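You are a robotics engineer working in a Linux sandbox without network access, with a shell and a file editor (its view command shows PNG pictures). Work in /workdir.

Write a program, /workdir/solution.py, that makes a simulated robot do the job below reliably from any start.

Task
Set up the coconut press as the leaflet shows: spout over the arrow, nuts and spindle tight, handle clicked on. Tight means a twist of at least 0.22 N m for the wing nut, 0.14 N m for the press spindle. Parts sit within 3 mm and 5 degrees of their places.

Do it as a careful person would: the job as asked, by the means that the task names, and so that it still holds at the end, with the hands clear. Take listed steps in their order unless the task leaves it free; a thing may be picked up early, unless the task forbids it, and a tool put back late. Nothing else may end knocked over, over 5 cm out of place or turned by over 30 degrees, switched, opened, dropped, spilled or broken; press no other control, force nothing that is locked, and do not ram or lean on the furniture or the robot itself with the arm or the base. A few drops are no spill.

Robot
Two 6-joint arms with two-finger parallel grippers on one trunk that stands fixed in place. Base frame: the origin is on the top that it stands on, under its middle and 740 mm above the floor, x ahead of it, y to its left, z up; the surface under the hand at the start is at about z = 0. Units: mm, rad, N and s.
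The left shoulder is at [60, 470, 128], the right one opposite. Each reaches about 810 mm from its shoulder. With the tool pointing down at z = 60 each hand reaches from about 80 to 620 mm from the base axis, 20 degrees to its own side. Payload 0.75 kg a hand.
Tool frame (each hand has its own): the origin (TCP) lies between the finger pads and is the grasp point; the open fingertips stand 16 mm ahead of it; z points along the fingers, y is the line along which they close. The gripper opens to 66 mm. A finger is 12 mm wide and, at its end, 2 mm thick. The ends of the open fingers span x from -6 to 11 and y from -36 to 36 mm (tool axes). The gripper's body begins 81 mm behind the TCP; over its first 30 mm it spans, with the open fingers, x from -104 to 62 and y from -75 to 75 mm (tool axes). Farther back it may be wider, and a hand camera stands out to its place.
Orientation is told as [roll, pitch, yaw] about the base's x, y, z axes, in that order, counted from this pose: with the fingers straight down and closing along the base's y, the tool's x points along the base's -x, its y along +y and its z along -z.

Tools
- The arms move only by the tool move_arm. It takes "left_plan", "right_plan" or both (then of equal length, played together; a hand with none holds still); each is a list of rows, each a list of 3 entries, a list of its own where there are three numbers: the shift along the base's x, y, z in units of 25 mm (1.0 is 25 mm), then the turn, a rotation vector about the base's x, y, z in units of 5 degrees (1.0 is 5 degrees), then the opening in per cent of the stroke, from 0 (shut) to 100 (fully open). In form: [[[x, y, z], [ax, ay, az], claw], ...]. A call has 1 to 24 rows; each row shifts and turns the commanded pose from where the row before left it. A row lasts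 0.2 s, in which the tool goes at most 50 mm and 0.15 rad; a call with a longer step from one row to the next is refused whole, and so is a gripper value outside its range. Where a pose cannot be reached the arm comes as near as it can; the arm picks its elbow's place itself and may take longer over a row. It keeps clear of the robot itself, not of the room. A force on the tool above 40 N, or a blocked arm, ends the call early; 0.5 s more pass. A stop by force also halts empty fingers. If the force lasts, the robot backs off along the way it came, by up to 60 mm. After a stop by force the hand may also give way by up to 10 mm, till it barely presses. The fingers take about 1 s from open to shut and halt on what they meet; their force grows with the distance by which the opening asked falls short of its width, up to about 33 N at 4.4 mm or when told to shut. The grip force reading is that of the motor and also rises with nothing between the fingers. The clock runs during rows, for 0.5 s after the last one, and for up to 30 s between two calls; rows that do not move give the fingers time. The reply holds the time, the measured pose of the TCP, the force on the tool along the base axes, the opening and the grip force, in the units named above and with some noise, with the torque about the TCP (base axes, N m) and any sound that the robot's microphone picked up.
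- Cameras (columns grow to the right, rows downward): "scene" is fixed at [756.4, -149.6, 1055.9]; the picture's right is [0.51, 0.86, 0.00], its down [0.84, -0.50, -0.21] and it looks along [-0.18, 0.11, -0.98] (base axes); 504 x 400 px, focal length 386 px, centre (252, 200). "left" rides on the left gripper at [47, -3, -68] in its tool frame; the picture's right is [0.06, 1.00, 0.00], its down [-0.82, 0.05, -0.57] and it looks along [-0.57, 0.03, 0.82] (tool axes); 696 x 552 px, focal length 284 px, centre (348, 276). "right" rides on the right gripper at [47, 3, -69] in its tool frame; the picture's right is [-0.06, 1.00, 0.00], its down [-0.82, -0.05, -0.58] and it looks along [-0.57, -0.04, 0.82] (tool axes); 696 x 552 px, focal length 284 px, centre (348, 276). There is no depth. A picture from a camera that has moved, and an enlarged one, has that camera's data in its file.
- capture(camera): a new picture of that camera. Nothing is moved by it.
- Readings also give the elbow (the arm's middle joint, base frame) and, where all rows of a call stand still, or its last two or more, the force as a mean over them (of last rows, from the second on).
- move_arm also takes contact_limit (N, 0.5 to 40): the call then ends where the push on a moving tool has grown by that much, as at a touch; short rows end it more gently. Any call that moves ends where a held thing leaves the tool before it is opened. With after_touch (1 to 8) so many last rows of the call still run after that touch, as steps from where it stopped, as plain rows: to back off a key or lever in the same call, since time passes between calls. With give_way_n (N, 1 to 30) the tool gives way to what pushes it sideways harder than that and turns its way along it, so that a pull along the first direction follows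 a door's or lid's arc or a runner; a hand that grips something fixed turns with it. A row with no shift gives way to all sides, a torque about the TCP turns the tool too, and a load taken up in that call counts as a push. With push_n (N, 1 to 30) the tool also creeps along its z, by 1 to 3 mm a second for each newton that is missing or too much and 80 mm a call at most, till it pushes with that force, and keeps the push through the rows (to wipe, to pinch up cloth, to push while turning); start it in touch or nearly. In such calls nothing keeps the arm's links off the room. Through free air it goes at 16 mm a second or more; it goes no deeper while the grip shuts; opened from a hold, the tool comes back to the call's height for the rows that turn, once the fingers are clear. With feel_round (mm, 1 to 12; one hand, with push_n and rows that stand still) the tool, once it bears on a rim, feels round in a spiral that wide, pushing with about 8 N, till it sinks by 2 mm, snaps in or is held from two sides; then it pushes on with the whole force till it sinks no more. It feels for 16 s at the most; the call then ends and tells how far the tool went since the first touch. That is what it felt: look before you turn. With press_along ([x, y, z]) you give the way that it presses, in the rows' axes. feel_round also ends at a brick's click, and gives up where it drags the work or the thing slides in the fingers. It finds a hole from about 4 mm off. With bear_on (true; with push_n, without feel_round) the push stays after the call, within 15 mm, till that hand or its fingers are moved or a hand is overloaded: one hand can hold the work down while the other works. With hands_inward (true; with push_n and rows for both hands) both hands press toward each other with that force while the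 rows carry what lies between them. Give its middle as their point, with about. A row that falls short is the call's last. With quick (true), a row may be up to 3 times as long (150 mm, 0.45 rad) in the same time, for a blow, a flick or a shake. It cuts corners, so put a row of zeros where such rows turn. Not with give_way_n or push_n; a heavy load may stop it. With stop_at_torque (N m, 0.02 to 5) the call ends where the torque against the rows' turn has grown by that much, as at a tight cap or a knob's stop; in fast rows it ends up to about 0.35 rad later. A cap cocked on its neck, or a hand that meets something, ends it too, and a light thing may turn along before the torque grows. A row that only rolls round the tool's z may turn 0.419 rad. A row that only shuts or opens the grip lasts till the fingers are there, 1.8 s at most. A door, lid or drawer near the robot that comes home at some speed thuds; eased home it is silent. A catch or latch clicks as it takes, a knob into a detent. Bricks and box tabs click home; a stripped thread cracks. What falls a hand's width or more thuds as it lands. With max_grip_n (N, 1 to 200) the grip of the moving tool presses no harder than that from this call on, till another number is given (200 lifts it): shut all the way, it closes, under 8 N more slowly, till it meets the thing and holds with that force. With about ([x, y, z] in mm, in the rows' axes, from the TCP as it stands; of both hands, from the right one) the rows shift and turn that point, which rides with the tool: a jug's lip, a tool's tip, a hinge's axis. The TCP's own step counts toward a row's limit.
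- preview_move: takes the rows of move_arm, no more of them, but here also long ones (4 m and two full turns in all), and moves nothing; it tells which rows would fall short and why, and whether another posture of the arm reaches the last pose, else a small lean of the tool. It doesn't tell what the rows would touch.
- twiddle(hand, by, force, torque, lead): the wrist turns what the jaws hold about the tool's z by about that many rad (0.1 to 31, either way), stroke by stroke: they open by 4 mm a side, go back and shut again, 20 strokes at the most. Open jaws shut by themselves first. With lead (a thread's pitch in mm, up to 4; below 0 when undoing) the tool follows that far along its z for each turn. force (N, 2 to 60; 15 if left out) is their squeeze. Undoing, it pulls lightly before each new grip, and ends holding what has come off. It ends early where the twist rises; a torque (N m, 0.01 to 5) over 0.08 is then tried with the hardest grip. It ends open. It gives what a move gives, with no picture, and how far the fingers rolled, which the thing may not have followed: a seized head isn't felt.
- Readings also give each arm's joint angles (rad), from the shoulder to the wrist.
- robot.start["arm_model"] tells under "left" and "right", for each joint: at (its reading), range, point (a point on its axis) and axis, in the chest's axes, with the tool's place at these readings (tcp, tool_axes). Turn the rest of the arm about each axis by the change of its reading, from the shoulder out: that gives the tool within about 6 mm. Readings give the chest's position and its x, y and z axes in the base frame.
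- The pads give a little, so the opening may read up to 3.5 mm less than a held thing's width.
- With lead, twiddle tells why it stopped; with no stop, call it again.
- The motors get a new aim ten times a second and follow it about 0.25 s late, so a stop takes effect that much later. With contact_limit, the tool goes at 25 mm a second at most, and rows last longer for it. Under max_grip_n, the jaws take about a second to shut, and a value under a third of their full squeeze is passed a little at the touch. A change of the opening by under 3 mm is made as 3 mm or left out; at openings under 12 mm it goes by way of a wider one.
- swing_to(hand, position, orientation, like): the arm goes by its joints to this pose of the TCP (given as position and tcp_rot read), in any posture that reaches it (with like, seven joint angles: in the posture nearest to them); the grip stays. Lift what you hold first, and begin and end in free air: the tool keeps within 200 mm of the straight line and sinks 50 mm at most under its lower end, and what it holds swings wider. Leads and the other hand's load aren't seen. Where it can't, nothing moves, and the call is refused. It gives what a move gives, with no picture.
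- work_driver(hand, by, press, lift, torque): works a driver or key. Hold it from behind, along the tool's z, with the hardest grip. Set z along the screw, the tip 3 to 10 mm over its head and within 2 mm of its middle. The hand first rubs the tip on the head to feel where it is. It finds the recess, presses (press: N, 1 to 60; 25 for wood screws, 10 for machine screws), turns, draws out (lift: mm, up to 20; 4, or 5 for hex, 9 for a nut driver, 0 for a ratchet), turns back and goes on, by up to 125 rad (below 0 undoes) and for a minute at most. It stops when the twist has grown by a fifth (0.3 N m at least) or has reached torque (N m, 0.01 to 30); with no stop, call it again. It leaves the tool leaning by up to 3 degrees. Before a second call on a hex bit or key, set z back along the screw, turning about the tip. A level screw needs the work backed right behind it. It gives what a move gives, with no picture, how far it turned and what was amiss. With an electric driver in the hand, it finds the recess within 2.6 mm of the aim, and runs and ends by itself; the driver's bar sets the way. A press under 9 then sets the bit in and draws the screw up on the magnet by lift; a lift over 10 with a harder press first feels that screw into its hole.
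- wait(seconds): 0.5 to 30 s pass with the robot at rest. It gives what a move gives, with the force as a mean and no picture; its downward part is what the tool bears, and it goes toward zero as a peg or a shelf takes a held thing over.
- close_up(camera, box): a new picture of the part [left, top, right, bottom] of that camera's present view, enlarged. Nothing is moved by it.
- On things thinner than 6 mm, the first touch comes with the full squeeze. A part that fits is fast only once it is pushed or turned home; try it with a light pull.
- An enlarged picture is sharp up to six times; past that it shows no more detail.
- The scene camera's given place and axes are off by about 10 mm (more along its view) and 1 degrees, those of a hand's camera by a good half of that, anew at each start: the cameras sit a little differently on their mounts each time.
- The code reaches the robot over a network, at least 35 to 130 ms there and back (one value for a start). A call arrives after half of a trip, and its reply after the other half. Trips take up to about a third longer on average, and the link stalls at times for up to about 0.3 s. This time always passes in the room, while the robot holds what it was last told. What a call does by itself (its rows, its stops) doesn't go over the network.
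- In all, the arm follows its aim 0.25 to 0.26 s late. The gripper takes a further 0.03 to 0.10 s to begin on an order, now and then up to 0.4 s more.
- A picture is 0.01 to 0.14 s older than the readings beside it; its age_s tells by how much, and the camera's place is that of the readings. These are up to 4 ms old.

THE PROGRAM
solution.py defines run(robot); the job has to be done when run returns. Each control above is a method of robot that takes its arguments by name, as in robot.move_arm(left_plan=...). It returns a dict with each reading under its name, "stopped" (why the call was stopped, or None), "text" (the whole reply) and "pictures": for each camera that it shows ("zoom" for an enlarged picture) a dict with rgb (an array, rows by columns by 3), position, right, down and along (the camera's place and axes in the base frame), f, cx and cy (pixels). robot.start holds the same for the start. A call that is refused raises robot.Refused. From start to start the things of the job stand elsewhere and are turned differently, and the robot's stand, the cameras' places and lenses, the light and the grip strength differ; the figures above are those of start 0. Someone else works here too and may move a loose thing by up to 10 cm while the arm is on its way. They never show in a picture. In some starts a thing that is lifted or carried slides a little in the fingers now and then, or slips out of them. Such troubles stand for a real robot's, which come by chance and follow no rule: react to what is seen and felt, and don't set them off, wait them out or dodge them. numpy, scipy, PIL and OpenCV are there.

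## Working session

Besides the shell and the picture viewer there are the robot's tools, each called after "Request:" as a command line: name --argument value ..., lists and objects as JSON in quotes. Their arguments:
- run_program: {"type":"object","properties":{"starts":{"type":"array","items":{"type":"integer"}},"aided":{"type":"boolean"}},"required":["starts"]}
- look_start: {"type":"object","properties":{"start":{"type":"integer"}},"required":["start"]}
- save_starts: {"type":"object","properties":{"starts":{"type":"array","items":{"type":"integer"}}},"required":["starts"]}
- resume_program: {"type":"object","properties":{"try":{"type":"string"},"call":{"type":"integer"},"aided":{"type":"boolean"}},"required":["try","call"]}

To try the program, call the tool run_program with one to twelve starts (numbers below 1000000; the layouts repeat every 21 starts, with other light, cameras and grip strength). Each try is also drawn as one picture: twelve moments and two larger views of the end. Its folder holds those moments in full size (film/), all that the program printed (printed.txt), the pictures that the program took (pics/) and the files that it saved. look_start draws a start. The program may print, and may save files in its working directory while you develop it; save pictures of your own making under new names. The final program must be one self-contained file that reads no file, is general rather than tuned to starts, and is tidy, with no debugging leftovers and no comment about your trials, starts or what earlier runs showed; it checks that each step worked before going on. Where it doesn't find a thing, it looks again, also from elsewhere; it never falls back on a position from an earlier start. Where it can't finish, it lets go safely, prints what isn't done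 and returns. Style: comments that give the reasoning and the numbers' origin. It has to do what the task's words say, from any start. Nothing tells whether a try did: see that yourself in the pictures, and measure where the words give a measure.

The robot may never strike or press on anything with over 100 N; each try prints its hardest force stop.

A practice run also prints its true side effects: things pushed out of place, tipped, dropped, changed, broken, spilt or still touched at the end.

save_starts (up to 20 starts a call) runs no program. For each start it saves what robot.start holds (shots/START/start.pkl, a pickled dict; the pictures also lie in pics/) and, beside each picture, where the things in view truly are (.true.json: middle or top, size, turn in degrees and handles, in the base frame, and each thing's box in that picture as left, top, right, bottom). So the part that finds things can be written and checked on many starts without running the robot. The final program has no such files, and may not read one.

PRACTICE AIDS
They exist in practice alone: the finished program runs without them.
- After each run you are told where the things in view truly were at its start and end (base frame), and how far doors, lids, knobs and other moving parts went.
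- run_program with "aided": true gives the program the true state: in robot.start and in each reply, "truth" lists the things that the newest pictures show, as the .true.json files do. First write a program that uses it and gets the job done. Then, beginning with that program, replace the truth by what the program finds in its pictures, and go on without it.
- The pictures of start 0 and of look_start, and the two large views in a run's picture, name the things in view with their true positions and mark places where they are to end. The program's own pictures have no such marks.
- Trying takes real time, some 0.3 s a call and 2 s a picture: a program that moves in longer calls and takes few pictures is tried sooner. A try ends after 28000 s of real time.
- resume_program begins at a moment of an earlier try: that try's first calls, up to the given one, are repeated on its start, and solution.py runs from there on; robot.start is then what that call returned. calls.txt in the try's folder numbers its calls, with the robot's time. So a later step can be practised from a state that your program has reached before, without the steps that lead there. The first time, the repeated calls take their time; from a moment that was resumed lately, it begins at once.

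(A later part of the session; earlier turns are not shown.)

```bash
cd /workdir && cat src/g_plan.py && sed -n 90,154p src/d_filter.py
```

```text
# ---------------------------------------------------------------- planning

class Room:
    """What one arm has to keep clear of."""

    def __init__(self, bench, arm, moved=None, alone=False):
        """moved: other poses for some things, None for those that are gone. alone: the other arm will give way."""
        poses = {thing: thing.pose() for thing in bench.things if thing.found and thing is not arm.held}
        self.arm, self.solids = arm, [(t.shape, T) for t, T in (poses | (moved or {})).items() if T is not None]
        if not alone:
            self.solids += [solid for other in bench.arms if other is not arm for solid in other.solids()]
        # A plan keeps some 4 mm of reach and of room in hand for how the thing comes to sit in the fingers.
        self.least_slack, self.least_room = (.07, 3.) if arm.held else (.15, 7.)

    def distance(self, shape, T):
        return min(apart(shape, T, *solid) for solid in self.solids)

    def clearance(self, q, gap=None, loaded=False):
        """The room round the arm. The fingers are known best, so they get 6 mm for free; the links lose 5."""
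        solids = self.arm.solids(q, gap)
        if loaded:
            solids.append((self.arm.held.shape, solids[0][1] @ self.arm.held.place))
        return min(min(self.distance(shape, T), apply(T, shape.skin)[:, 2].min()) + bonus
                   for (shape, T), bonus in zip(solids, (6, 0, -5, -5, 6)))

    def strain(self, poses):
        """A cost for being near the end of the reach or of a joint in these poses; inf beyond them."""
        angles = [self.arm.angles(T) for T in poses]
        slack = min(self.arm.slack(q) for q in angles)
        return 3 * max(.5 - slack, 0) + .1 * abs(angles[0][5]) if slack > self.least_slack else np.inf

    def best(self, choices, gap, limit=np.inf):
        """Of the choices (cost, poses of the tool, anything) the cheapest that the arm can do, or None."""
        ranked = sorted(((cost + self.strain(poses), k) for k, (cost, poses, _) in enumerate(choices)))
        best = None
        for cost, k in ranked:
            if cost >= limit:
                break
            room = np.inf
            for T in choices[k][1]:
                room = min(room, self.clearance(self.arm.angles(T), gap)) if room > self.least_room else room
            cost += .1 * max(15 - room, 0)
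            if room > self.least_room and cost < limit:
                limit, best = cost, (cost, choices[k][2])
        return best

    def route(self, goal):
        """Up, across and down to the goal, as low as leaves 22 mm: three paths of readings."""
        arm, start, routes = self.arm, self.arm.pose(), []
        loaded = arm.held is not None
        ends = [(T[:3, 3], self.clearance(arm.angles(T), loaded=loaded)) for T in (start, goal)]
        for z in range(int(min(start[2, 3], goal[2, 3], 370)), 380, 25):
            a, b = (T if z <= T[2, 3] else arm.raised(T, z) for T in (start, goal))
            qa, qb = arm.angles(a), arm.angles(b)
            legs = [arm.straight(a), list(np.linspace(qa, qb, 2 + int(np.abs(qb - qa).max() / .06))[1:]),
                    arm.straight(goal, b)]
            if min(arm.slack(q) for q in legs[0][1:] + legs[1] + legs[2]) < min(arm.slack(arm.links.q), 0) - .05:
                continue
            spare = np.inf
            for q in legs[0] + legs[1] + legs[2]:
                at = arm.pose_at(q)[:3, 3]
                # Near its ends the way can't have more room than they have.
                wanted = min(22., *(room - 2 + .1 * norm(at - p) for p, room in ends))
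                spare = min(spare, self.clearance(q, loaded=loaded) - wanted)
                if spare < -12:
                    break
            else:
                routes.append((min(spare, 0) - z / 50, legs))  # a millimetre of room is worth a 50 mm climb
                if spare >= 0:
                    break
        if not routes:
            raise Trouble(f'the {arm.side} arm finds no free way')
        return max(routes, key=lambda route: route[0])[1]


class Hold:
    """The ways to grip a thing.

    point: what comes between the pads, depth mm behind the fingers' ends. width: the thing's
    thickness there. play: how much wider the fingers come. closing: the turns about the point's
    vertical, with 0 for closing along y. round_by: the turns of all that about the thing's axis.
    Each grasp has a cost and the tool's pose on the thing as it is taken and as it is carried.
    """

    def __init__(self, point, depth, width, play, closing=(0,), round_by=(0,), leans=(-20, 40), sideways=(0,),
                 force=200):
        def grasp(a, b, lean, side):
            # The lower finger keeps its height, and the pads' middle lies 3 mm along the tool's x.
            T = (spin(2, a * DEG) @ shift(*point) @ shift(z=width / 3 * abs(side * DEG)) @ spin(2, b * DEG)
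                 @ spin(0, side * DEG) @ pointing(0, lean * DEG) @ shift(-3, 0, depth - 16))
            tips = apply(T, finger_shape(self.opening).skin)[:, 2].min()
            return shift(z=max(1.8 - tips, 0)) @ T  # clear of what the thing stands on

        self.width, self.opening, self.force = width, min(width + play, OPEN), force
        # A lean to the side costs most: the pads meet the faces askew and tip the thing till they lie flat.
        self.grasps = sorted(
            ((abs(lean) / (40 if lean > 0 else 25) + abs(side) / 6, grasp(a, b, lean, side), grasp(a, b, lean, 0))
             for a in round_by for b in closing for lean in range(leans[0], leans[1] + 1, 10 if round_by[1:] else 5)
             for side in {*sideways, *np.negative(sideways)}), key=lambda g: g[0])


HOLDS = {
    'pan': Hold((50.7, 0, 19), 7, 2.7, 15, (90, -90), [a for a in range(0, 360, 15) if abs(a - 270) > 20],
                sideways=(0, 5, 10)),
    'basket': Hold((34.5, 0, 61), 9, 3, 15, (90, -90), leans=(-40, 50), sideways=(0, 5, 10)),
    # Soft food keeps a dent from about 7 N on.
    'bundle': Hold((0, 0, 45), 5, 57, 15, leans=(0, 60), force=5),
    'plate': Hold((0, 0, 26), 10, 22.2, 18, leans=(0, 50)),
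    'beam': Hold((0, 0, 11), 6, 30, 16, sideways=(0, 4, 8, 12, 16, 20)),
    'wing nut': Hold((0, 0, 17), 8, 38, 14, (90,), leans=(-50, 60)),  # by the ends of its wings
    'spindle': Hold((0, 0, 66), 7, 31.5, 16, round_by=(0, 30, 60), leans=(-50, 60)),  # its collar has 12 lobes
    'handle': Hold((0, 0, 10), 5, 24, 16),
}


def twins(period):
    """The turns about its z that leave a thing as it is."""
    return [spin(2, a) for a in np.arange(0, 2 * np.pi - .01, period or 15 * DEG)]


def lifted(T, *heights):
    return [shift(z=z) @ T for z in heights]


class Thread:
    """pitch in mm, tight in N m. To run it down the fingers grip at the height grip.

    lock: the height, turn and gap at which they bear on it without relying on friction.
    """

    def __init__(self, pitch, tight, stroke, grip, lock):
        self.pitch, self.tight, self.stroke, self.grip, self.lock = pitch, tight, stroke, grip, lock


class Seat:
    """A thing's place, in the frame of the first of the marks: the things that show where it is.

    Heights count from the final one. mouth: where the thing enters. rise: where it is clear of the
    posts. release: where the fingers let go. within: the tilt, yaw (deg) and offset (mm) that still
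    enter. way: 'slide' it in, 'feel' for the hole, or 'drop' it the last bit.
    """

    def __init__(self, marks, place, period, mouth, rise, within, release=0., way='slide', thread=None):
        self.marks, self.place, self.period, self.mouth, self.rise = marks, place, period, mouth, rise
        self.within, self.release, self.way, self.thread = (*within, 1.5), release, way, thread
        self.parent = marks[0] if marks else None

    def pose(self):
        return self.parent.pose() @ self.place if self.parent else self.place

    def goals(self):
        return [self.pose() @ S for S in twins(self.period)]

    def miss(self, thing):
        """How the thing stands against its place: tilt and yaw (deg), offset of its middle and height (mm)."""
        T = inv(self.pose()) @ thing.pose()
        middle = apply(T, (0, 0, thing.shape.bounds[1][2] / 2))
        return tilt_of(T) / DEG, wrap(yaw_of(T), self.period) / DEG if self.period else 0., norm(middle[:2]), T[2, 3]


def lift_of(thing, T):
    """How far a thing is lifted straight from the pose T."""
    if thing.at_seat(T[:3, 3]):
        return thing.seat.rise - (T - thing.seat.pose())[2, 3]
    return SPINDLE_SUNK + 11 if thing.name == 'spindle' else 20


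def plan_transfer(bench, thing, start, seat):
    """The arm, the grasp and its number with which to take the thing from the pose start to the seat, or None."""
    hold, lift, limit, plan = HOLDS[thing.name], lift_of(thing, start), np.inf, None
    for arm in bench.arms:
        here, there = Room(bench, arm, {thing: start}, alone=True), Room(bench, arm, {thing: None}, alone=True)
        for number, (cost, taken, carried) in enumerate(hold.grasps):
            if cost >= limit:
                break
            cost += .5 * thing.grasps_tried.count((arm.side, number))  # what failed once may fail again
            takes = [(cost, lifted(start @ S @ taken, 0, lift), S @ taken) for S in twins(thing.period)]
            puts = [(0., lifted(goal @ carried, seat.release, seat.rise), None) for goal in seat.goals()]
            least = min(there.strain(poses) for _, poses, _ in puts)
            take = least < np.inf and here.best(takes, hold.opening, limit - least)
            put = take and there.best(puts, hold.width + 10, limit - take[0])
            if put:
                limit, plan = take[0] + put[0], (arm, take[1], number)
    return plan


def free_places(bench, thing, near):
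    """Seats on the table, the board or the rack with room all round the thing, the nearest first."""
    if thing is bench.spindle:  # it would not stand on its nose
        yield Seat([bench.rack], shift(60, 60, RACK_TOP - SPINDLE_SUNK), 0, SPINDLE_SUNK, 35, (1., 10., .6))
        return
    others = [t for t in bench.things if t.found and t is not thing]
    grid = sorted(itertools.product(range(300, 561, 20), range(-440, 441, 40)), key=lambda spot: norm(spot - near))
    # Between the posts only a few grips on the pan have room, so it may have to be turned to offer one.
    yaws = range(90, 450, 30 if thing is bench.pan else 360)
    for (x, y), yaw in itertools.product(grid, yaws):
        T = bench.resting(thing, x, y, yaw * DEG)[0]
        on = [slab for slab in (bench.board, bench.rack)
              if (np.abs(apply(inv(slab.pose()) @ T, thing.shape.skin)[:, :2]) < (125, 145)).all()]
        if all(apart(thing.shape, T, t.shape, t.pose()) > (15 if t in (bench.base, bench.board, bench.rack) else 30)
               for t in others if t not in on):
            yield Seat([], T, thing.period, 0, 25, (2., 10., 4.))


def beyond_reach(thing):
    """What no hand can get at may not be the thing at all, so the search is to go on elsewhere."""
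    thing.found = False
    thing.mimics.append(thing.pose())
    return Trouble(f'the {thing.name} is out of reach')


def plan_stopover(bench, thing):
    """Where no single grip serves both ends: a place on the way, with the plan to get there.

    If none offers a grip for all the rest of the way, the nearest is taken, and a second one follows.
    """
    near, stops = (thing.pose()[:2, 3] + 2 * thing.seat.pose()[:2, 3]) / 3, []
    for place in itertools.islice(free_places(bench, thing, near), 60):
        plan = plan_transfer(bench, thing, thing.pose(), place)
        if plan:
            stops.append((place, plan))
            if plan_transfer(bench, thing, place.pose(), thing.seat):
                return stops[-1]
    if not stops:
        raise beyond_reach(thing)
    return stops[0]


    def __init__(self, known, name, shape, period, *falls):
        super().__init__(known, None, np.eye(4), np.zeros((6, 6)))
        self.name, self.shape, self.period, self.falls = name, shape, period, falls
        self.found, self.seat, self.grasps_tried, self.mimics = False, None, [], []

    def at_seat(self, point):
        return self.seat is not None and norm(self.seat.pose()[:2, 3] - point[:2]) < 15

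    def skin(self):
        return apply(self.pose(), self.shape.skin)


class Linkage:
    """An arm's six joints, each of which truly stands at its reading plus an unknown offset.

    The angles are counted so that the tool's axes are Rz(a) Ry(b + c) Rz(d) Ry(e) Rz(f), with
    the elbow up and e above 0.
    """

    def __init__(self, known, parent, model, chest):
        points = np.array(model['point']) + chest
        tcp = np.array(model['tcp']) + chest
        self.parent, self.shoulder = parent, points[1]
        self.lengths = norm([points[3] - points[1], points[5] - points[3], tcp - points[5]], axis=1)
        self.q = self.angles(frame(np.array(model['tool_axes']).T, tcp))
        # The waist and the rolls have ranges that are the same both ways, so their signs don't matter.
        joints = [0, 1, 3, 4, 5, 6]
        zero = (self.q - np.array(model['at'])[joints]) * [0, 1, 1, 0, 1, 0]
        self.limits = np.array(model['range'])[joints] + zero[:, None]
        self.offsets = np.zeros(6)
        self.slot = known.add(self, np.diag(np.square(np.array([1., 1.2, 1.5, 3.5, 3.5, 3.5]) * DEG)))

    def frames(self, q):
        upper, fore, hand = self.lengths
        frames = [frame(None, self.shoulder)]
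        for axis, angle, length in zip((2, 1, 1, 2, 1, 2), q, (0, 0, upper, fore, 0, 0)):
            frames.append(frames[-1] @ shift(z=length) @ spin(axis, angle))
        return frames[1:] + [frames[-1] @ shift(z=hand)]

    def tool(self, q):
        return self.frames(q)[-1]

    def angles(self, T):
        """The joint angles for a pose of the tool; out of reach the elbow comes out straight."""
        upper, fore, hand = self.lengths
        x, y, z = T[:3, 3] - hand * T[:3, 2] - self.shoulder
        a = np.arctan2(y, x)
        c = np.arccos(np.clip((x * x + y * y + z * z - upper ** 2 - fore ** 2) / (2 * upper * fore), -1, 1))
        b = np.arctan2(np.hypot(x, y), z) - np.arctan2(fore * np.sin(c), upper + fore * np.cos(c))
        M = (spin(2, a) @ spin(1, b + c)).T[:3, :3] @ T[:3, :3]
        return np.array([a, b, c, np.arctan2(M[1, 2], M[0, 2]), tilt_of(M), np.arctan2(M[2, 1], -M[2, 0])])

    def pose(self):
        return self.parent.pose() @ self.tool(self.q + self.offsets)

    def twists(self):
        stand = self.parent.pose()
        return np.array([adjoint(stand @ F)[:, axis]
                         for F, axis in zip(self.frames(self.q + self.offsets), (2, 1, 1, 2, 1, 2))]).T

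    def nudge(self, x):
        self.offsets = self.offsets + x
```

```bash
cd /workdir && cat src/e_arm.py && cat mk.sh build.sh dev/r0.py dev/ed.py summ2.sh
```

```text
# ---------------------------------------------------------------- the arms

OPEN, SHUT = 65.9, .3  # as the gap reads; the thinnest wall, the pan's, reads 0.9
# How far each joint's aim has to lead before friction lets it move; from sweeps in small steps.
FRICTION = np.array([6.5, 14., 5., 3., 3., 7.]) * 1e-3
# How far the aims lie from the readings under the arm's own weight; posture and load change that by up to 0.035.
SAG = np.array([0., -18., -11., 0., -2., 0.]) * 1e-3
# The joints' stiffness in N mm per rad; from how far the tool gives under a known push.
STIFFNESS = np.array([45., 265., 227., 10., 37., 10.]) * 1e3
# What the joint offsets don't explain of the tool's true pose; it changes along the way.
STRAY = spread(.2, .2, .7, .7)


def reading(reply, side):
    axes = Rotation.from_euler('xyz', reply[side + '_tcp_rot']).as_matrix() @ np.diag([-1., 1., -1.])
    return frame(axes, reply[side + '_position'])


class Camera(Body):
    def __init__(self, known, name, parent, place, covariance, picture):
        super().__init__(known, parent, place, covariance)
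        self.name, self.nominal, self.wide = name, place, picture


class Arm:
    """Moves the true tool, as the filter knows it, against friction and sag."""

    def __init__(self, robot, side, known):
        self.robot, self.side, start = robot, side, robot.start
        self.stand = Body(known, None, np.eye(4), spread(.25, .25, 5., 4.))
        self.links = Linkage(known, self.stand, start['arm_model'][side], np.array(start['chest position']))
        self.tool = Body(known, self.links, np.eye(4), STRAY)
        picture = Picture(start['pictures'][side])
        self.camera = Camera(known, side, self.tool, inv(reading(start, side)) @ picture.read,
                             spread(.4, .4, 4., 6.), picture)
        self.held, self.width, self.opening = None, 0., OPEN  # a thing, its width in the grip, the gap that frees it
        self.claw, self.sounds = 100., ''
        self.drags = [.1]  # the twist that the wrist's friction alone gives, as read in free strokes
        self.take_reply(start)
        self.sag, self.aim = SAG, self.links.q + SAG

    def take_pose(self, T):
        step = numbers(inv(self.links.tool(self.links.q)) @ T)
        self.links.q = self.links.angles(T)
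        way = norm(step[3:]) + 200 * norm(step[:3])
        if way > .5:
            keep = np.exp(-way / 250)
            self.tool.place = motion(keep * numbers(self.tool.place))
            # The second term is the step of the joints' encoders.
            self.tool.loosen((1 - keep ** 2) * STRAY + spread(.04, .04, .25, .25), keep)

    def take_reply(self, reply):
        self.take_pose(reading(reply, self.side))
        self.gap = reply[self.side + '_finger_gap']
        self.twist = -np.array(reply[self.side + '_torque']) @ self.links.tool(self.links.q)[:3, 2]
        self.stopped = reply.get('stopped') or ('out of reach' in reply.get('text', '') and 'out of reach')
        self.sounds += str(reply.get('heard', ''))

    def pose(self):
        return self.tool.pose()

    def angles(self, T):
        """The readings at which the true tool stands at T."""
        return self.links.angles(inv(self.stand.pose()) @ T @ inv(self.tool.place)) - self.links.offsets

    def pose_at(self, q):
        return self.stand.pose() @ self.links.tool(q + self.links.offsets) @ self.tool.place

    def carrying(self, T):
        """The tool's pose that brings the held thing to T."""
        return T @ inv(self.held.place)

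    def slack(self, q):
        """The least that any joint has left, in rad: to its limit, a straight elbow or wrist, or the trunk."""
        (low, high), (upper, fore, _) = self.links.limits.T, self.links.lengths
        ahead = np.cos(q[0]) * (upper * np.sin(q[1]) + fore * np.sin(q[1] + q[2]))
        above = upper * np.cos(q[1]) + fore * np.cos(q[1] + q[2])
        # The trunk lies behind and below the shoulders, and the robot won't let a wrist come near it.
        trunk = (np.hypot(max(ahead, 0), max(above, 0)) - 90) / fore
        return min((q - low).min(), (high - q).min(), q[2] - .2, q[4] - .25, trunk)

    def raised(self, T, z):
        """The pose T lifted to at least the height z, and drawn toward the shoulder till it is in reach."""
        T = shift(z=max(z - T[2, 3], 0)) @ T
        wrist = apply(T, (0, 0, -self.links.lengths[2])) - apply(self.stand.pose(), self.links.shoulder)
        over = norm(wrist[:2]) - np.sqrt(max((self.links.lengths[:2].sum() - 10) ** 2 - wrist[2] ** 2, 0))
        return shift(*-unit(wrist[:2]) * max(over, 0)) @ T

    def rows(self, aims):
        rows = []
        for aim in aims:
            A, B = self.links.tool(self.aim), self.links.tool(aim)
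            turn = A[:3, :3] @ numbers(inv(A) @ B)[:3]
            rows.append([((B - A)[:3, 3] / 25).tolist(), (turn / (5 * DEG)).tolist(), self.claw])
            self.aim = aim
        return rows

    def dense(self, aims, pace):
        """The aims with more between them, so that no row is longer than pace mm or 0.14 rad."""
        dense = []
        for a, b in zip([self.aim, *aims], aims):
            n = 1
            while True:
                path = np.linspace(a, b, n + 1)
                tools = [self.links.tool(q) for q in path]
                steps = np.array([numbers(inv(A) @ B) for A, B in zip(tools, tools[1:])])
                over = max(norm(steps[:, 3:], axis=1).max() / pace, norm(steps[:, :3], axis=1).max() / .14)
                if over <= 1:
                    break
                n = max(n + 1, int(n * over))
            dense += list(path[1:])
        return dense

    def play(self, aims, pace=30., **options):
        return self.send(self.dense(aims, pace), **options)

    def send(self, aims, **options):
        """Sends a row for each aim. True if all of them ran."""
        for k in range(0, len(aims), 24):
            self.take_reply(self.robot.move_arm(**{self.side + '_plan': self.rows(aims[k:k + 24])}, **options))
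            if self.stopped or 'push_n' in options:
                self.anchor()
            if self.stopped:
                return False
        return True

    def lead(self, path):
        """The aims that make the joints follow a path of readings, each as far as its range goes."""
        path, (low, high) = np.array(path), self.links.limits.T
        rate = np.diff(path, axis=0, prepend=[self.links.q]) * len(path)
        return np.clip(path + self.sag + FRICTION * np.clip(rate / .002, -1, 1), low + .03, high - .03)

    def give(self, force):
        """How far the aims have to lie beyond the readings for the tool to press with this force."""
        return self.links.twists().T @ np.r_[np.cross(self.pose()[:3, 3], force), force] / STIFFNESS

    def follow(self, path, pace=30., free=True):
        """Goes through a path of readings. In free air the miss at the end mends the sag."""
        aims = self.lead(path)
        if not self.play(aims, pace):
            raise Trouble(f'the {self.side} arm was {self.stopped}')
        if free:
            driven = np.abs(aims[-1] - path[-1] - self.sag) > .9 * FRICTION
            mended = self.sag + driven * np.clip(.7 * (path[-1] - self.links.q), -.02, .02)
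            self.sag = np.clip(mended, SAG - .05, SAG + .05)  # any more would be a touch, not sag

    def straight(self, goal, start=None):
        """The readings along a straight line; the last joint never takes the short way through its stop."""
        start = self.pose() if start is None else start
        step, roll = numbers(inv(start) @ goal), self.angles(goal)[5] - self.angles(start)[5]
        n = 1 + int(max(norm(step[3:]) / 15, norm(step[:3]) / .1))
        return [self.angles(between(start, goal @ spin(2, -roll), part) @ spin(2, part * roll))
                for part in np.arange(1, n + 1) / n]

    def line(self, goal, pace=15., free=True):
        self.follow(self.straight(goal), pace, free)

    def withdraw(self, goal=None, **options):
        """Goes toward the goal, else 45 mm back along the fingers; as far as the arm reaches is far enough."""
        try:
            self.line(self.raised(self.pose() @ shift(z=-45) if goal is None else goal, 0), **options)
        except Trouble:
            if self.stopped != 'out of reach':
                raise

    def settle(self, goal, body=None, within=(1., 1.5, 1., 2.), tries=8):
        """Brings the tool, or a body that it holds, to the goal. within: tilt, yaw (deg), level, height (mm).

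        A joint that moves lands about 0.002 rad off, so each step moves only those joints that
        gain more than that; for the last millimetre these are mostly the wrist's.
        """
        body, scale = body or self.tool, np.sqrt(np.diag(spread(*within)))
        for attempt in range(tries + 1):
            at = body.pose()
            miss = np.r_[at[:3, :3] @ numbers(inv(at) @ goal)[:3], (goal - at)[:3, 3]] / scale
            worst = max(norm(miss[:2]), abs(miss[2]), norm(miss[3:5]), abs(miss[5]))
            if worst <= 1 or attempt == tries:
                return worst <= 1
            J = adjoint(shift(*-at[:3, 3])) @ self.links.twists() / scale[:, None]
            steps = []
            for choice in range(1, 64):
                moving = (choice >> np.arange(6)) % 2
                step = np.linalg.lstsq(J * moving, miss, rcond=None)[0] * moving
                steps.append((norm(J @ step - miss) ** 2 + norm(J * moving * .002) ** 2, step))
            step = min(steps, key=lambda s: s[0])[1]
            self.follow([self.links.q + step / max(np.abs(step).max() / .15, 1)])

    def anchor(self):
        """Aims at where the arm stands. Rows only add to the aim, so it drifts, and a stop leaves it unknown."""
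        self.sag, self.aim = SAG, self.links.q + SAG  # the mended sag holds that drift
        T = self.links.tool(self.aim)
        orientation = Rotation.from_matrix(T[:3, :3] @ np.diag([-1., 1., -1.])).as_euler('xyz')
        try:
            reply = self.robot.swing_to(hand=self.side, position=T[:3, 3].tolist(), orientation=orientation.tolist())
            self.take_reply(reply | {'stopped': self.stopped})
        except self.robot.Refused:
            self.aim = self.links.q.copy()  # what the robot says it aims at after a stop

    def press(self, force, rows, **options):
        """Has the robot press down for so many rows."""
        self.send([self.aim] * rows, push_n=force, press_along=[0, 0, -1], **options)

    def drag(self, T, way):
        """Comes down to touch at T and moves on by way. With the aim 4 mm too low, it presses with about 3 N."""
        self.line(shift(z=16) @ T, 8.)
        for z in (16, 5, 1.5):
            self.settle(shift(z=z) @ T, within=(2., 3., 2., 1.))
        start, lead = self.pose(), (T[2, 3] - 4 - self.pose()[2, 3]) * UP
        for _ in range(16):
            self.line(shift(*lead) @ start, 3., free=False)
            miss = (way + (start - self.pose())[:3, 3]) * (1, 1, 0)
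            if miss @ unit(way) < .4:
                break
            lead += .6 * miss + .5 * unit(way)
        self.relax()

    def rolled(self, angle, step=.4):
        """The aims that turn the last joint alone, by step for each row."""
        return list(self.aim + np.outer(np.linspace(0, angle, 2 + int(abs(angle) / step))[1:], np.eye(6)[5]))

    def roll(self, angle, step=.4, **options):
        return self.send(self.rolled(angle, step), **options)

    def relax(self):
        """Takes the load off the tool, so that it doesn't spring when the fingers open."""
        self.play([self.links.q + self.sag])

    def grip(self, gap, then=(), **options):
        """Opens or shuts the fingers, and then goes through these aims."""
        self.claw = float(np.clip(100 * gap / OPEN, 0, 100))
        self.send([self.aim, *then], **options)

    def solids(self, q=None, gap=None):
        """The fingers, the hand and the two links with their poses."""
        q = self.links.q if q is None else q
        frames = [self.stand.pose() @ F for F in self.links.frames(q + self.links.offsets)]
        fingers, T = finger_shape(round(self.gap if gap is None else gap, 1)), frames[-1] @ self.tool.place
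        return [(fingers, T), (HAND, T), (LINK, frames[1]), (LINK, frames[2])]


def pointing(yaw, lean=0.):
    """A tool pose at the origin: fingers down and turned by yaw, their tips leaning ahead by lean.

    The lean is about the line along which they close, so the pads stay upright; the hand's
    camera is on the low side.
    """
    return spin(2, yaw) @ spin(1, np.pi - lean)


#!/bin/bash
# mk.sh script.py [checkpoint.pkl]: development build
cd /workdir; rm -f tmp/ck.py; touch tmp/ck.py
if [ -n "$2" ]; then python - "$2" <<'P' 
import sys,base64,zlib,pickle
b=open(sys.argv[1],'rb').read(); open('/workdir/tmp/ck.py','w').write('CK=%r\n'%base64.b64encode(zlib.compress(b)).decode()); print('resume at call',pickle.loads(b)['n'])
P
fi
./build.sh dev/hook.py tmp/ck.py "$1"
#!/bin/bash
# build.sh [extra files]: src/*.py (+ dev hooks) -> solution.py
cd /workdir; cat src/[a-z]_*.py "$@" > solution.py; python -m py_compile solution.py && wc -l solution.py
VERBOSE=False
def sub(f,a,b,n=1):
    f='/workdir/'+f; s=open(f).read(); assert s.count(a)==n,(f,a,s.count(a)); open(f,'w').write(s.replace(a,b))
def cut(f,a,b,new):
    "replaces from a up to (not including) b"
    f='/workdir/'+f; s=open(f).read(); assert s.count(a)==1,(f,a,s.count(a)); i=s.index(a); j=s.index(b,i) if b else len(s); open(f,'w').write(s[:i]+new+s[j:])
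#!/bin/bash
# only the unusual
for d in runs/$1_*; do echo "=== $d"; grep -E "ALL DONE|Mishap|Trouble|Error|heard: [^s]|STOPPED.*(force|left the)|OUT OF|find |-> False|tighten.*/3[0-9]\.[0-9] " $d/printed.txt | sed -E 's/; the commanded.*//; s/ +/ /g' | cut -c1-170; done
```

```bash
cd /workdir && cat dev/hook.py; ls dev; cat dev/r18.py
```

```text
# ======== development hooks
import pickle, os, time, base64, zlib, traceback
np.set_printoptions(precision=1,suppress=True,linewidth=200)
NAMES=dict(base='coconut press base',leaflet='coconut press leaflet',board='press parts board',rack='press parts rack',pan='drip pan',basket='pierced basket',plate='pressing plate',bundle='grated coconut bundle',beam='cross beam',handle='red press handle',spindle='press spindle'); NAMES['wing nut']='wing nut'
OFF=dict(pan=(0,-14.5,13),leaflet=(0,96.5,133),base=(0,0,80),board=(0,0,5),rack=(0,0,14.5),basket=(0,0,35),plate=(0,0,18),bundle=(0,0,27.5),beam=(0,0,12),handle=(0,0,8),spindle=(0,0,44)); OFF['wing nut']=(0,0,11)
class Proxy:
    def __init__(s,r,n=0): s.r=r; s.n=n; s.start=r.start; s.Refused=r.Refused; s.truth=r.start.get('truth'); s.trace=open('trace.txt','w')
    def __getattr__(s,name):
        def call(**kw):
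            o=getattr(s.r,name)(**kw); s.n+=1; s.kind=(name,len(kw.get('left_plan') or kw.get('right_plan') or ()),'push_n' in kw)
            if 'left_position' in o: s.last=o
            if o.get('truth'): s.truth=o['truth']
            if o.get('stopped'): print(f'   [{s.n}] STOPPED',o['stopped'][:170])
            if 'out of reach' in o.get('text',''): print(f'   [{s.n}] OUT OF REACH')
            t=o.get('text','')
            for line in t.split('\n'):
                if 'sound' in line.lower() or 'heard' in line.lower() or 'microphone' in line.lower(): print(f'   [{s.n}]',line[:160])
            if name=='move_arm':
                for h in('left','right'):
                    if h+'_plan' in kw: s.trace.write(f"{s.n} {h} rows {len(kw[h+'_plan'])} p {np.array(o[h+'_position'])} f {np.array(o[h+'_ft_force'])} tq {o[h+'_torque']} gap {o[h+'_finger_gap']} {o[h+'_finger_force']}\n")
                s.trace.flush()
            return o
        return call
def terr(job,thing):
    l=[t for t in job.robot.truth or [] if t['name']==NAMES[thing.name]]
    if not l: return ''
    c=apply(thing.pose(),OFF[thing.name]); t=min(l,key=lambda t:norm(c-t['centre']))
    return f" err {c-t['centre']} yaw {wrap(yaw_of(thing.pose())-t['yaw']*DEG,thing.period)/DEG if thing.period else 0:.1f} tilt {tilt_of(thing.pose())/DEG:.1f}/{t['tilt']}"
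def dump(job,name):
    M=job.known.members; ix=lambda m:None if m is None else [k for k,x in enumerate(M) if x is m][0]
    D=dict(n=job.robot.n,start=job.start0,cov=job.known.covariance,members=[dict(parent=ix(m.parent),**{k:v for k,v in vars(m).items() if k not in('known','parent','shape','wide','slot','seat')}) for m in M],
           arms=[dict(held=ix(a.held),**{k:v for k,v in vars(a).items() if k in('claw','width','opening','sag','aim','gap','force','twist','sounds','drags')}) for a in job.arms],extra={k:v for k,v in vars(job).items() if isinstance(v,(int,float,str,np.ndarray))})
    pickle.dump(D,open(f'ck_{name}.pkl','wb')); print(f"== {name} done at call {job.robot.n}, sim {job.robot.last['time']:.0f}s real {time.time()-T0:.0f}s",flush=True)
def load(robot,D):
    class R: start=D['start']
    job=Job(R); job.start0=D['start']; job.robot=Proxy(robot,globals().get('AT') or D['n']); M=job.known.members; job.known.covariance=D['cov']
    for m,d in zip(M,D['members']):
        vars(m).update(d); m.parent=None if d['parent'] is None else M[d['parent']]
    for a,d in zip(job.arms,D['arms']):
        vars(a).update(d); a.held=None if d['held'] is None else M[d['held']]; a.robot=job.robot
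    vars(job).update(D['extra'])
    if hasattr(job,'arrow'):
        for t,s in job.seats(job.arrow): t.seat=s
    return job
_shoot=Bench.shoot
def shoot(self,camera,*a,**k):
    p=_shoot(self,camera,*a,**k); p.n=self.robot.n; p.im=p.rgb[:,:,::-1].copy()
    if KEEP:
        M=self.known.members
        pickle.dump(dict(rgb=cv2.imencode('.png',p.rgb)[1],f=p.f,centre=p.centre,read=p.read,cam=camera.name,campose=camera.pose(),things=[(t.name,t.found,t.pose(),self.known.doubt(t,camera)) for t in self.things],arms=[(x.pose(),x.gap,x.links.q) for x in self.arms],truth=self.robot.truth),open(f'p{p.n:04d}.pkl','wb'))
    return p
Bench.shoot=shoot
def _dots(im,uv,col):
    for u in uv: cv2.circle(im,(int(round(u[0]*16)),int(round(u[1]*16))),14,col,-1,cv2.LINE_AA,4)
_find=Matcher.find
def find(self,*a,**k):
    global LAST; LAST=_find(self,*a,**k); return LAST
Matcher.find=find
_observe=Bench.observe
def observe(self,camera,picture,thing,*a,**k):
    ex=inv(camera.pose())@thing.pose(); m=self.matcher(camera,picture,thing)
    ok=_observe(self,camera,picture,thing,*a,**k); x=numbers(inv(ex)@LAST[1]); uv=m.visible(LAST[1],7)[1]
    if not(ok and LAST[0]>.55 and norm(x[3:])<1.5 and not VERBOSE): print(f'   [{picture.n}] {camera.name} sees {thing.name} {LAST[0]:.2f} n{len(uv)} {"" if ok else "NO "}moved {x[:3]/DEG} {x[3:]}'+terr(self,thing))
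    _dots(picture.im,uv,(0,255,0) if ok else (0,0,255)); cv2.imwrite(f'o{picture.n:04d}.jpg',picture.im); return ok
Bench.observe=observe
_search=Bench.search
def search(self,thing,*a,**k):
    ok=_search(self,thing,*a,**k)
    if not ok or VERBOSE: print('   search',thing.name,ok,thing.pose()[:3,3],terr(self,thing) if ok else '')
    return ok
Bench.search=search
def wrap_method(cls,name,before=None,after=None):
    f=getattr(cls,name)
    def g(self,*a,**k):
        if before: before(self,*a,**k)
        r=f(self,*a,**k)
        if after: after(self,r,*a,**k)
        return r
    setattr(cls,name,g)
SEAT=None
def fm(seat,t): return 'tilt %.1f yaw %.1f off %.1f h %.1f'%seat.miss(t)+f' xy {(inv(seat.pose())@t.pose())[:2,3]}'
def tmiss(j,t):
    l=[x for x in j.robot.truth or [] if x['name']==NAMES[t.name]]; b=[x for x in j.robot.truth or [] if x['name']==NAMES['base']]
    if not l or not b: return ''
    x=min(l,key=lambda x:norm(t.pose()[:3,3]-x['centre'])); return f" TRUE rel {np.subtract(x['centre'],b[0]['centre'])+(0,0,80)} yaw {x['yaw']-b[0]['yaw']} tilt {x['tilt']}"
def _lower(j,arm,seat):
    global SEAT; SEAT=seat
    if not seat.marks: print('   to free place',seat.pose()[:3,3])
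wrap_method(Handler,'lower',_lower)
def _take(j,t,arm,G,*k):
    global SEAT; SEAT=None; print(f'[{j.robot.n}] take {t.name} {arm.side} lean {np.arctan2(-G[2,0],-G[2,2])/DEG:.0f}/{np.arcsin(G[2,1])/DEG:.0f} at {t.pose()[:3,3]}')
wrap_method(Handler,'approach',_take)
wrap_method(Handler,'take',None,lambda j,r,t,arm,*k:print('   gap',arm.gap,j.robot.last[arm.side+'_finger_force']))
wrap_method(Handler,'see_held',None,lambda j,r,arm,eye,*a,**k:SEAT and print(f'   [{j.robot.n}] {eye.side[0]} {fm(SEAT,arm.held)} f {j.robot.last[arm.side+"_ft_force"]}'))
wrap_method(Job,'see_seated',None,lambda j,r,cam,t,*d:print(f'   [{j.robot.n}] SEATED {t.name} {fm(t.seat,t)}{tmiss(j,t)}'))
wrap_method(Job,'tighten',lambda j,arm,t,th:print(f'   [{j.robot.n}] tighten drag {np.median(arm.drags):.2f}:',end=''),lambda j,r,arm,*a:print(f' -> {r} lean {180-tilt_of(arm.pose())/DEG:.0f}'))
wrap_method(Arm,'roll',None,lambda a,r,angle,*x,**k:print(f' {a.twist:.2f}/{a.gap}',end='') if angle==.05 else (not r or VERBOSE) and print(f'   stroke {r} q5 {a.links.q[5]:.2f} twist {a.twist:.2f} gap {a.gap}'))
wrap_method(Arm,'press',None,lambda a,r,F,*x,**k:print(f'   [{a.robot.n}] pressed {F} {k}'))
wrap_method(Looker,'find',lambda j,t:print(f'[{j.robot.n}] find {t.name}'),lambda j,r,t:print('   found',t.pose()[:3,3],terr(j,t)))
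wrap_method(Handler,'recover',lambda j:print(f'[{j.robot.n}] recover'))
wrap_method(Job,'fetch_base',lambda j:print(f'[{j.robot.n}] fetch_base'),lambda j,r:print('   base at',j.base.pose()[:3,3],terr(j,j.base)))
_arrow=Looker.arrow_turn
def arrow_turn(j): j.arrow=float(_arrow(j)); return j.arrow
Looker.arrow_turn=arrow_turn
wrap_method(Arm,'drag',lambda a,T,way:print(f'   drag {way[:2]}'+tmiss(JOB,JOB.bundle)))
wrap_method(Job,'centre',None,lambda j,r,t:print('   centred',fm(t.seat,t),tmiss(j,t)))
def standard(job,upto=99):
    if CK:
        for a in job.arms:
            if not a.held: a.anchor()
    if not hasattr(job,'arrow'):
        job.prepare(); job.done=0; print('arrow',job.arrow); dump(job,'0prep')
    for k,(thing,seat) in enumerate(job.seats(job.arrow)):
        if k<job.done or k>=upto: continue
        job.persist(job.mount,thing); job.done=k+1; dump(job,f"{k+1}{thing.name.split()[-1]}")
    if upto>=9: job.persist(job.check); print('ALL DONE')
script=standard
KEEP=True; VERBOSE=False; CK=None; T0=time.time()
def run(robot):
    if CK: job=load(robot,pickle.loads(zlib.decompress(base64.b64decode(CK))))
    else:
        job=Job(Proxy(robot)); job.start0={k:v for k,v in robot.start.items() if k!='truth'}
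        job.start0['pictures']={c:{**p,'rgb':np.zeros_like(p['rgb'])} for c,p in robot.start['pictures'].items()}
    global JOB; JOB=job
    try: script(job)
    except Exception:
        traceback.print_exc(file=__import__('sys').stdout); dump(job,'fail')
    print(' '*4000)
JLOG=[]
_tr=Arm.take_reply
def take_reply(a,reply):
    _tr(a,reply)
    if hasattr(a,'aim') and hasattr(a.robot,'n'):
        JLOG.append(dict(n=a.robot.n,side=a.side,kind=a.robot.kind,aim=a.aim.copy(),q=a.links.q.copy(),sag=a.sag.copy(),f=reply[a.side+'_ft_force'],t=reply[a.side+'_torque'],held=a.held and a.held.name,gap=a.gap,stopped=a.stopped,time=reply['time']))
        if len(JLOG)%10==0: pickle.dump(JLOG,open('jlog.pkl','wb'))
Arm.take_reply=take_reply
_match=Matcher.match
def match(self,T):
    global LASTM; LASTM=_match(self,T); return LASTM
Matcher.match=match
_views=Looker.views
def views(j,thing,margin):
    for c,p in _views(j,thing,margin):
        print(f'   [{p.n}] view of {thing.name} by {c.name}'); yield c,p
        if thing is j.pan: s=LASTM[1][LASTM[0][:,1]<-53]; print(f'   spout NOT seen n {len(s)} score {s.sum()/(len(s)+20):.2f}')
Looker.views=views
def _sp(j,r): s=LASTM[1][LASTM[0][:,1]<-53]; print(f'   spout seen n {len(s)} score {s.sum()/(len(s)+20):.2f}',terr(j,j.pan),fm(j.pan.seat,j.pan))
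wrap_method(Looker,'see_spout',None,_sp)
b206.py
bb.py
bd.py
be.py
be2.py
be3.py
be4.py
bench.py
bench_make.py
bs.py
cal1.pkl
cal1.py
cal2.py
ck.py
collect.py
ed.py
fing.pkl
fing.py
g1.py
g2.py
g3.py
geo.py
hook.py
jl.py
lib0.py
m1.py
m2.py
m3.py
m4.py
m5.py
mc.py
mont.py
off.py
p1.py
p2.py
p3.py
p4.py
p5.py
p6.py
parts.py
plot.py
r0.py
r1.py
r10.py
r11.py
r12.py
r13.py
r14.py
r15.py
r16.py
r17.py
r18.py
r19.py
r2.py
r20.py
r21.py
r22.py
r23.py
r24.py
r3.py
r4.py
r5.py
r6.py
r7.py
r8.py
r9.py
s1.py
s2.py
s3.py
s4.py
s5.py
sp.py
t1.py
t2.py
t3.py
t4.py
t5.py
t6.py
t_turn.py
t_turn2.py
tw.py
vis.py
def truth_of(j,t):
    j.robot.capture(camera='scene')
    return [(x['centre'],x['yaw'],x['tilt']) for x in j.robot.truth if x['name']==NAMES[t.name]]
def topple(j,t,rng,area,z,tilts):
    H=HOLDS[t.name]; arm=j.nearest(t.pose()[:3,3])
    b=Room(j,arm,alone=True).best([(20*(1-abs(G[2,0])),lifted(t.pose()@S@G,0,20),S@G) for c,G,_ in H.grasps if abs(G[2,1])<.01 for S in twins(t.period)],H.opening)
    j.approach(t,arm,b[1],H.opening); j.take(t,arm,H.width); R=Room(j,arm)
    for k in range(20000):
        T=shift(z=z+k/500)@j.resting(t,rng.uniform(*area[:2]),rng.uniform(*area[2:]),rng.uniform(0,6.3),(rng.uniform(*tilts)-k/1000)*DEG,rng.uniform(-.35,.35)+np.pi*rng.integers(2) if t.period==np.pi else rng.uniform(0,6.3))[0]
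        q=arm.angles(arm.carrying(T))
        if arm.slack(q)>.2 and R.clearance(q,loaded=True)>z+2 and min(apart(t.shape,T,o.shape,o.pose()) for o in j.things if o not in(t,j.rack,j.board))>25: break
    else: raise Trouble('no pose')
    j.travel(arm,shift(z=20)@arm.carrying(T)); arm.settle(T,t); j.let_go(arm); j.park(arm); print('TOPPLED',truth_of(j,t))
def script(j):
    for a in j.arms: a.anchor()
    rng=np.random.default_rng(SEED)
    for n in range(9):
        t=j.nuts[n%2]
        try:
            if t.found and tilt_of(t.pose())<.7: topple(j,t,rng,(500,620,230,400),4,(68,85))
            j.find(t); dump(j,f'top{n}')
            for k in range(3):
                if tilt_of(t.pose())>.7: j.tip_up(t); print('TIPPED',truth_of(j,t))
        except Trouble as e:
            print('Mishap',e); j.recover()
SEED=4
```

```bash
cd /workdir && sed -n 1,60p src/a_geometry.py; grep -n "^[A-Z_, ]* = " src/b_shapes.py; sed -n '/^def beam_shape/,/^def handle_shape/p;/^def nut_shape/,/^def finger/p' src/b_shapes.py | head -120
```

```text
"""Sets up the coconut press: pan, basket, bundle, plate, beam, wing nuts, spindle, handle.

Every part is found by fitting its known edges to the pictures. One Kalman filter holds the
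parts' poses together with the errors of the cameras and of the arms' readings, so each look
also calibrates the robot. Lengths are in mm; angles are in rad unless a name says deg.
"""
import functools
import itertools

import cv2
import numpy as np
from numpy.linalg import norm
from scipy.spatial import ConvexHull, KDTree
from scipy.spatial.transform import Rotation

DEG = np.pi / 180
UP = np.array([0., 0., 1.])


class Trouble(Exception):
    """A step did not work; the text says how."""


# ---------------------------------------------------------------- geometry

def unit(v):
    v = np.asarray(v, float)
    return v / np.maximum(norm(v, axis=-1, keepdims=True), 1e-12)


def frame(R=None, p=(0, 0, 0)):
    T = np.eye(4)
    if R is not None:
        T[:3, :3] = R
    T[:3, 3] = p
    return T


def shift(x=0., y=0., z=0.):
    return frame(None, (x, y, z))


def spin(axis, angle):
    """A turn about the x, y or z axis (0, 1, 2)."""
    i, j = (axis + 1) % 3, (axis + 2) % 3
    T = np.eye(4)
    T[i, i] = T[j, j] = np.cos(angle)
    T[j, i] = np.sin(angle)
    T[i, j] = -T[j, i]
    return T


def inv(T):
    return frame(T[:3, :3].T, -T[:3, :3].T @ T[:3, 3])


def apply(T, P):
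    return np.asarray(P, float) @ T[:3, :3].T + T[:3, 3]


136:POST_X = 72.      # the posts stand this far either side of the base's middle
137:BOARD_TOP, RACK_TOP, BASE_TOP = 10., 29., 18.
138:SPINDLE_SUNK = 24.  # it stands that deep in a hole of the rack
139:SHOULDER_Z = 133.  # the beam rests on the posts' shoulders
140:STUD_TOP = 160.
141:BEAM_HIGH, BUNDLE_HIGH, HUB_HIGH = 18., 55., 11.
142:PAN_FLOOR = 4.
143:LEAFLET_LEAN = spin(0, -28 * DEG)
283:HAND = Shape()  # in the tool frame: the rail, the bracket behind it, the camera and the wrist
288:LINK = Shape()  # the upper arm or the forearm
300:        P = apply(T, other.skin)
301:        P = P[((P > shape.bounds[0] - least) & (P < shape.bounds[1] + least)).all(1)]
def beam_shape():
    s = Shape()
    s.block((-88, -15, 0), (88, 15, BEAM_HIGH))
    s.cylinder(14, BEAM_HIGH, 24, bore=8.4)
    for x in (-POST_X, POST_X):
        s.ring(4.4, BEAM_HIGH, x=x)
    return s


def nut_shape():
def nut_shape():
    s = Shape()
    s = Shape()
    s.cylinder(9, 0, HUB_HIGH, bore=4.3)
    s.cylinder(9, 0, HUB_HIGH, bore=4.3)
    for sign in (1, -1):
    for sign in (1, -1):
        wing = [(x * sign, z) for x, z in ((8.8, 2.5), (15, 5), (19, 12), (19, 22), (13, 22), (7, 11))]
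        wing = [(x * sign, z) for x, z in ((8.8, 2.5), (15, 5), (19, 12), (19, 22), (13, 22), (7, 11))]
        for y in (-2, 2):
        for y in (-2, 2):
            s.path(*[(x, y, z) for x, z in wing])
            s.path(*[(x, y, z) for x, z in wing])
        for x, z in wing[3:5]:
        for x, z in wing[3:5]:
            s.path((x, -2, z), (x, 2, z))
            s.path((x, -2, z), (x, 2, z))
        s.hull([(x, y, z) for x, z in wing for y in (-2, 2)])
        s.hull([(x, y, z) for x, z in wing for y in (-2, 2)])
    return s
    return s




def spindle_shape():
def spindle_shape():
    s = Shape()
    s = Shape()
    s.cylinder(6.9, 0, 33.4, top=False, foot=False)
    s.cylinder(6.9, 0, 33.4, top=False, foot=False)
    s.cylinder(8, 33.4, 56, top=False)
    s.cylinder(8, 33.4, 56, top=False)
    s.cylinder(15.75, 56, 73, top=False)
    s.cylinder(15.75, 56, 73, top=False)
    s.ring(15.75, 74, fillet=1.)
    s.ring(15.75, 74, fillet=1.)
    s.block((-5, -5, 74), (5, 5, 85.5))
    s.block((-5, -5, 74), (5, 5, 85.5))
    s.rectangle(5, 5, 74)
    s.rectangle(5, 5, 74)
    s.rectangle(3.4, 3.4, 88)
    s.rectangle(3.4, 3.4, 88)
    s.box((-3.4, -3.4, 80), (3.4, 3.4, 88))
    s.box((-3.4, -3.4, 80), (3.4, 3.4, 88))
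    return s
    return s




def handle_shape():
def handle_shape():
    s = Shape()
    s.block((-13, -12, 0), (13, 12, 16))
    s.rectangle(5.5, 5.5, 16)
    s.block((13.3, -7.8, 0), (60, 7.8, 15.4), 3.)
    s.block((-60, -7.8, 0), (-13.3, 7.8, 15.4), 3.)
    return s


def slab_shape(height):
    """The board and the rack."""
    s = Shape()
    s.block((-130, -150, 0), (130, 150, height))
    return s


def leaflet_shape():
    """An A3 sheet that leans back and faces -y; the origin is the middle of its lower edge.

    White on a pale table shows poorly, so the printed grid and the dark panel count as edges.
    """
    s = Shape()
    s.box((-210, 0, 0), (210, 3, 297), LEAFLET_LEAN)
    frames = [(-210, 210, 0, 297), (-201, 201, 8, 268), (106, 196, 35, 97)]
    paths = [[(x0, z0), (x1, z0), (x1, z1), (x0, z1), (x0, z0)] for x0, x1, z0, z1 in frames]
    for path in paths + [[(-201, 139), (201, 139)]] + [[(x, 8), (x, 268)] for x in (-100, 0, 100)]:
        s.path(*apply(LEAFLET_LEAN, [(x, 0, z) for x, z in path]))
    return s


def finger_edges(gap):
```

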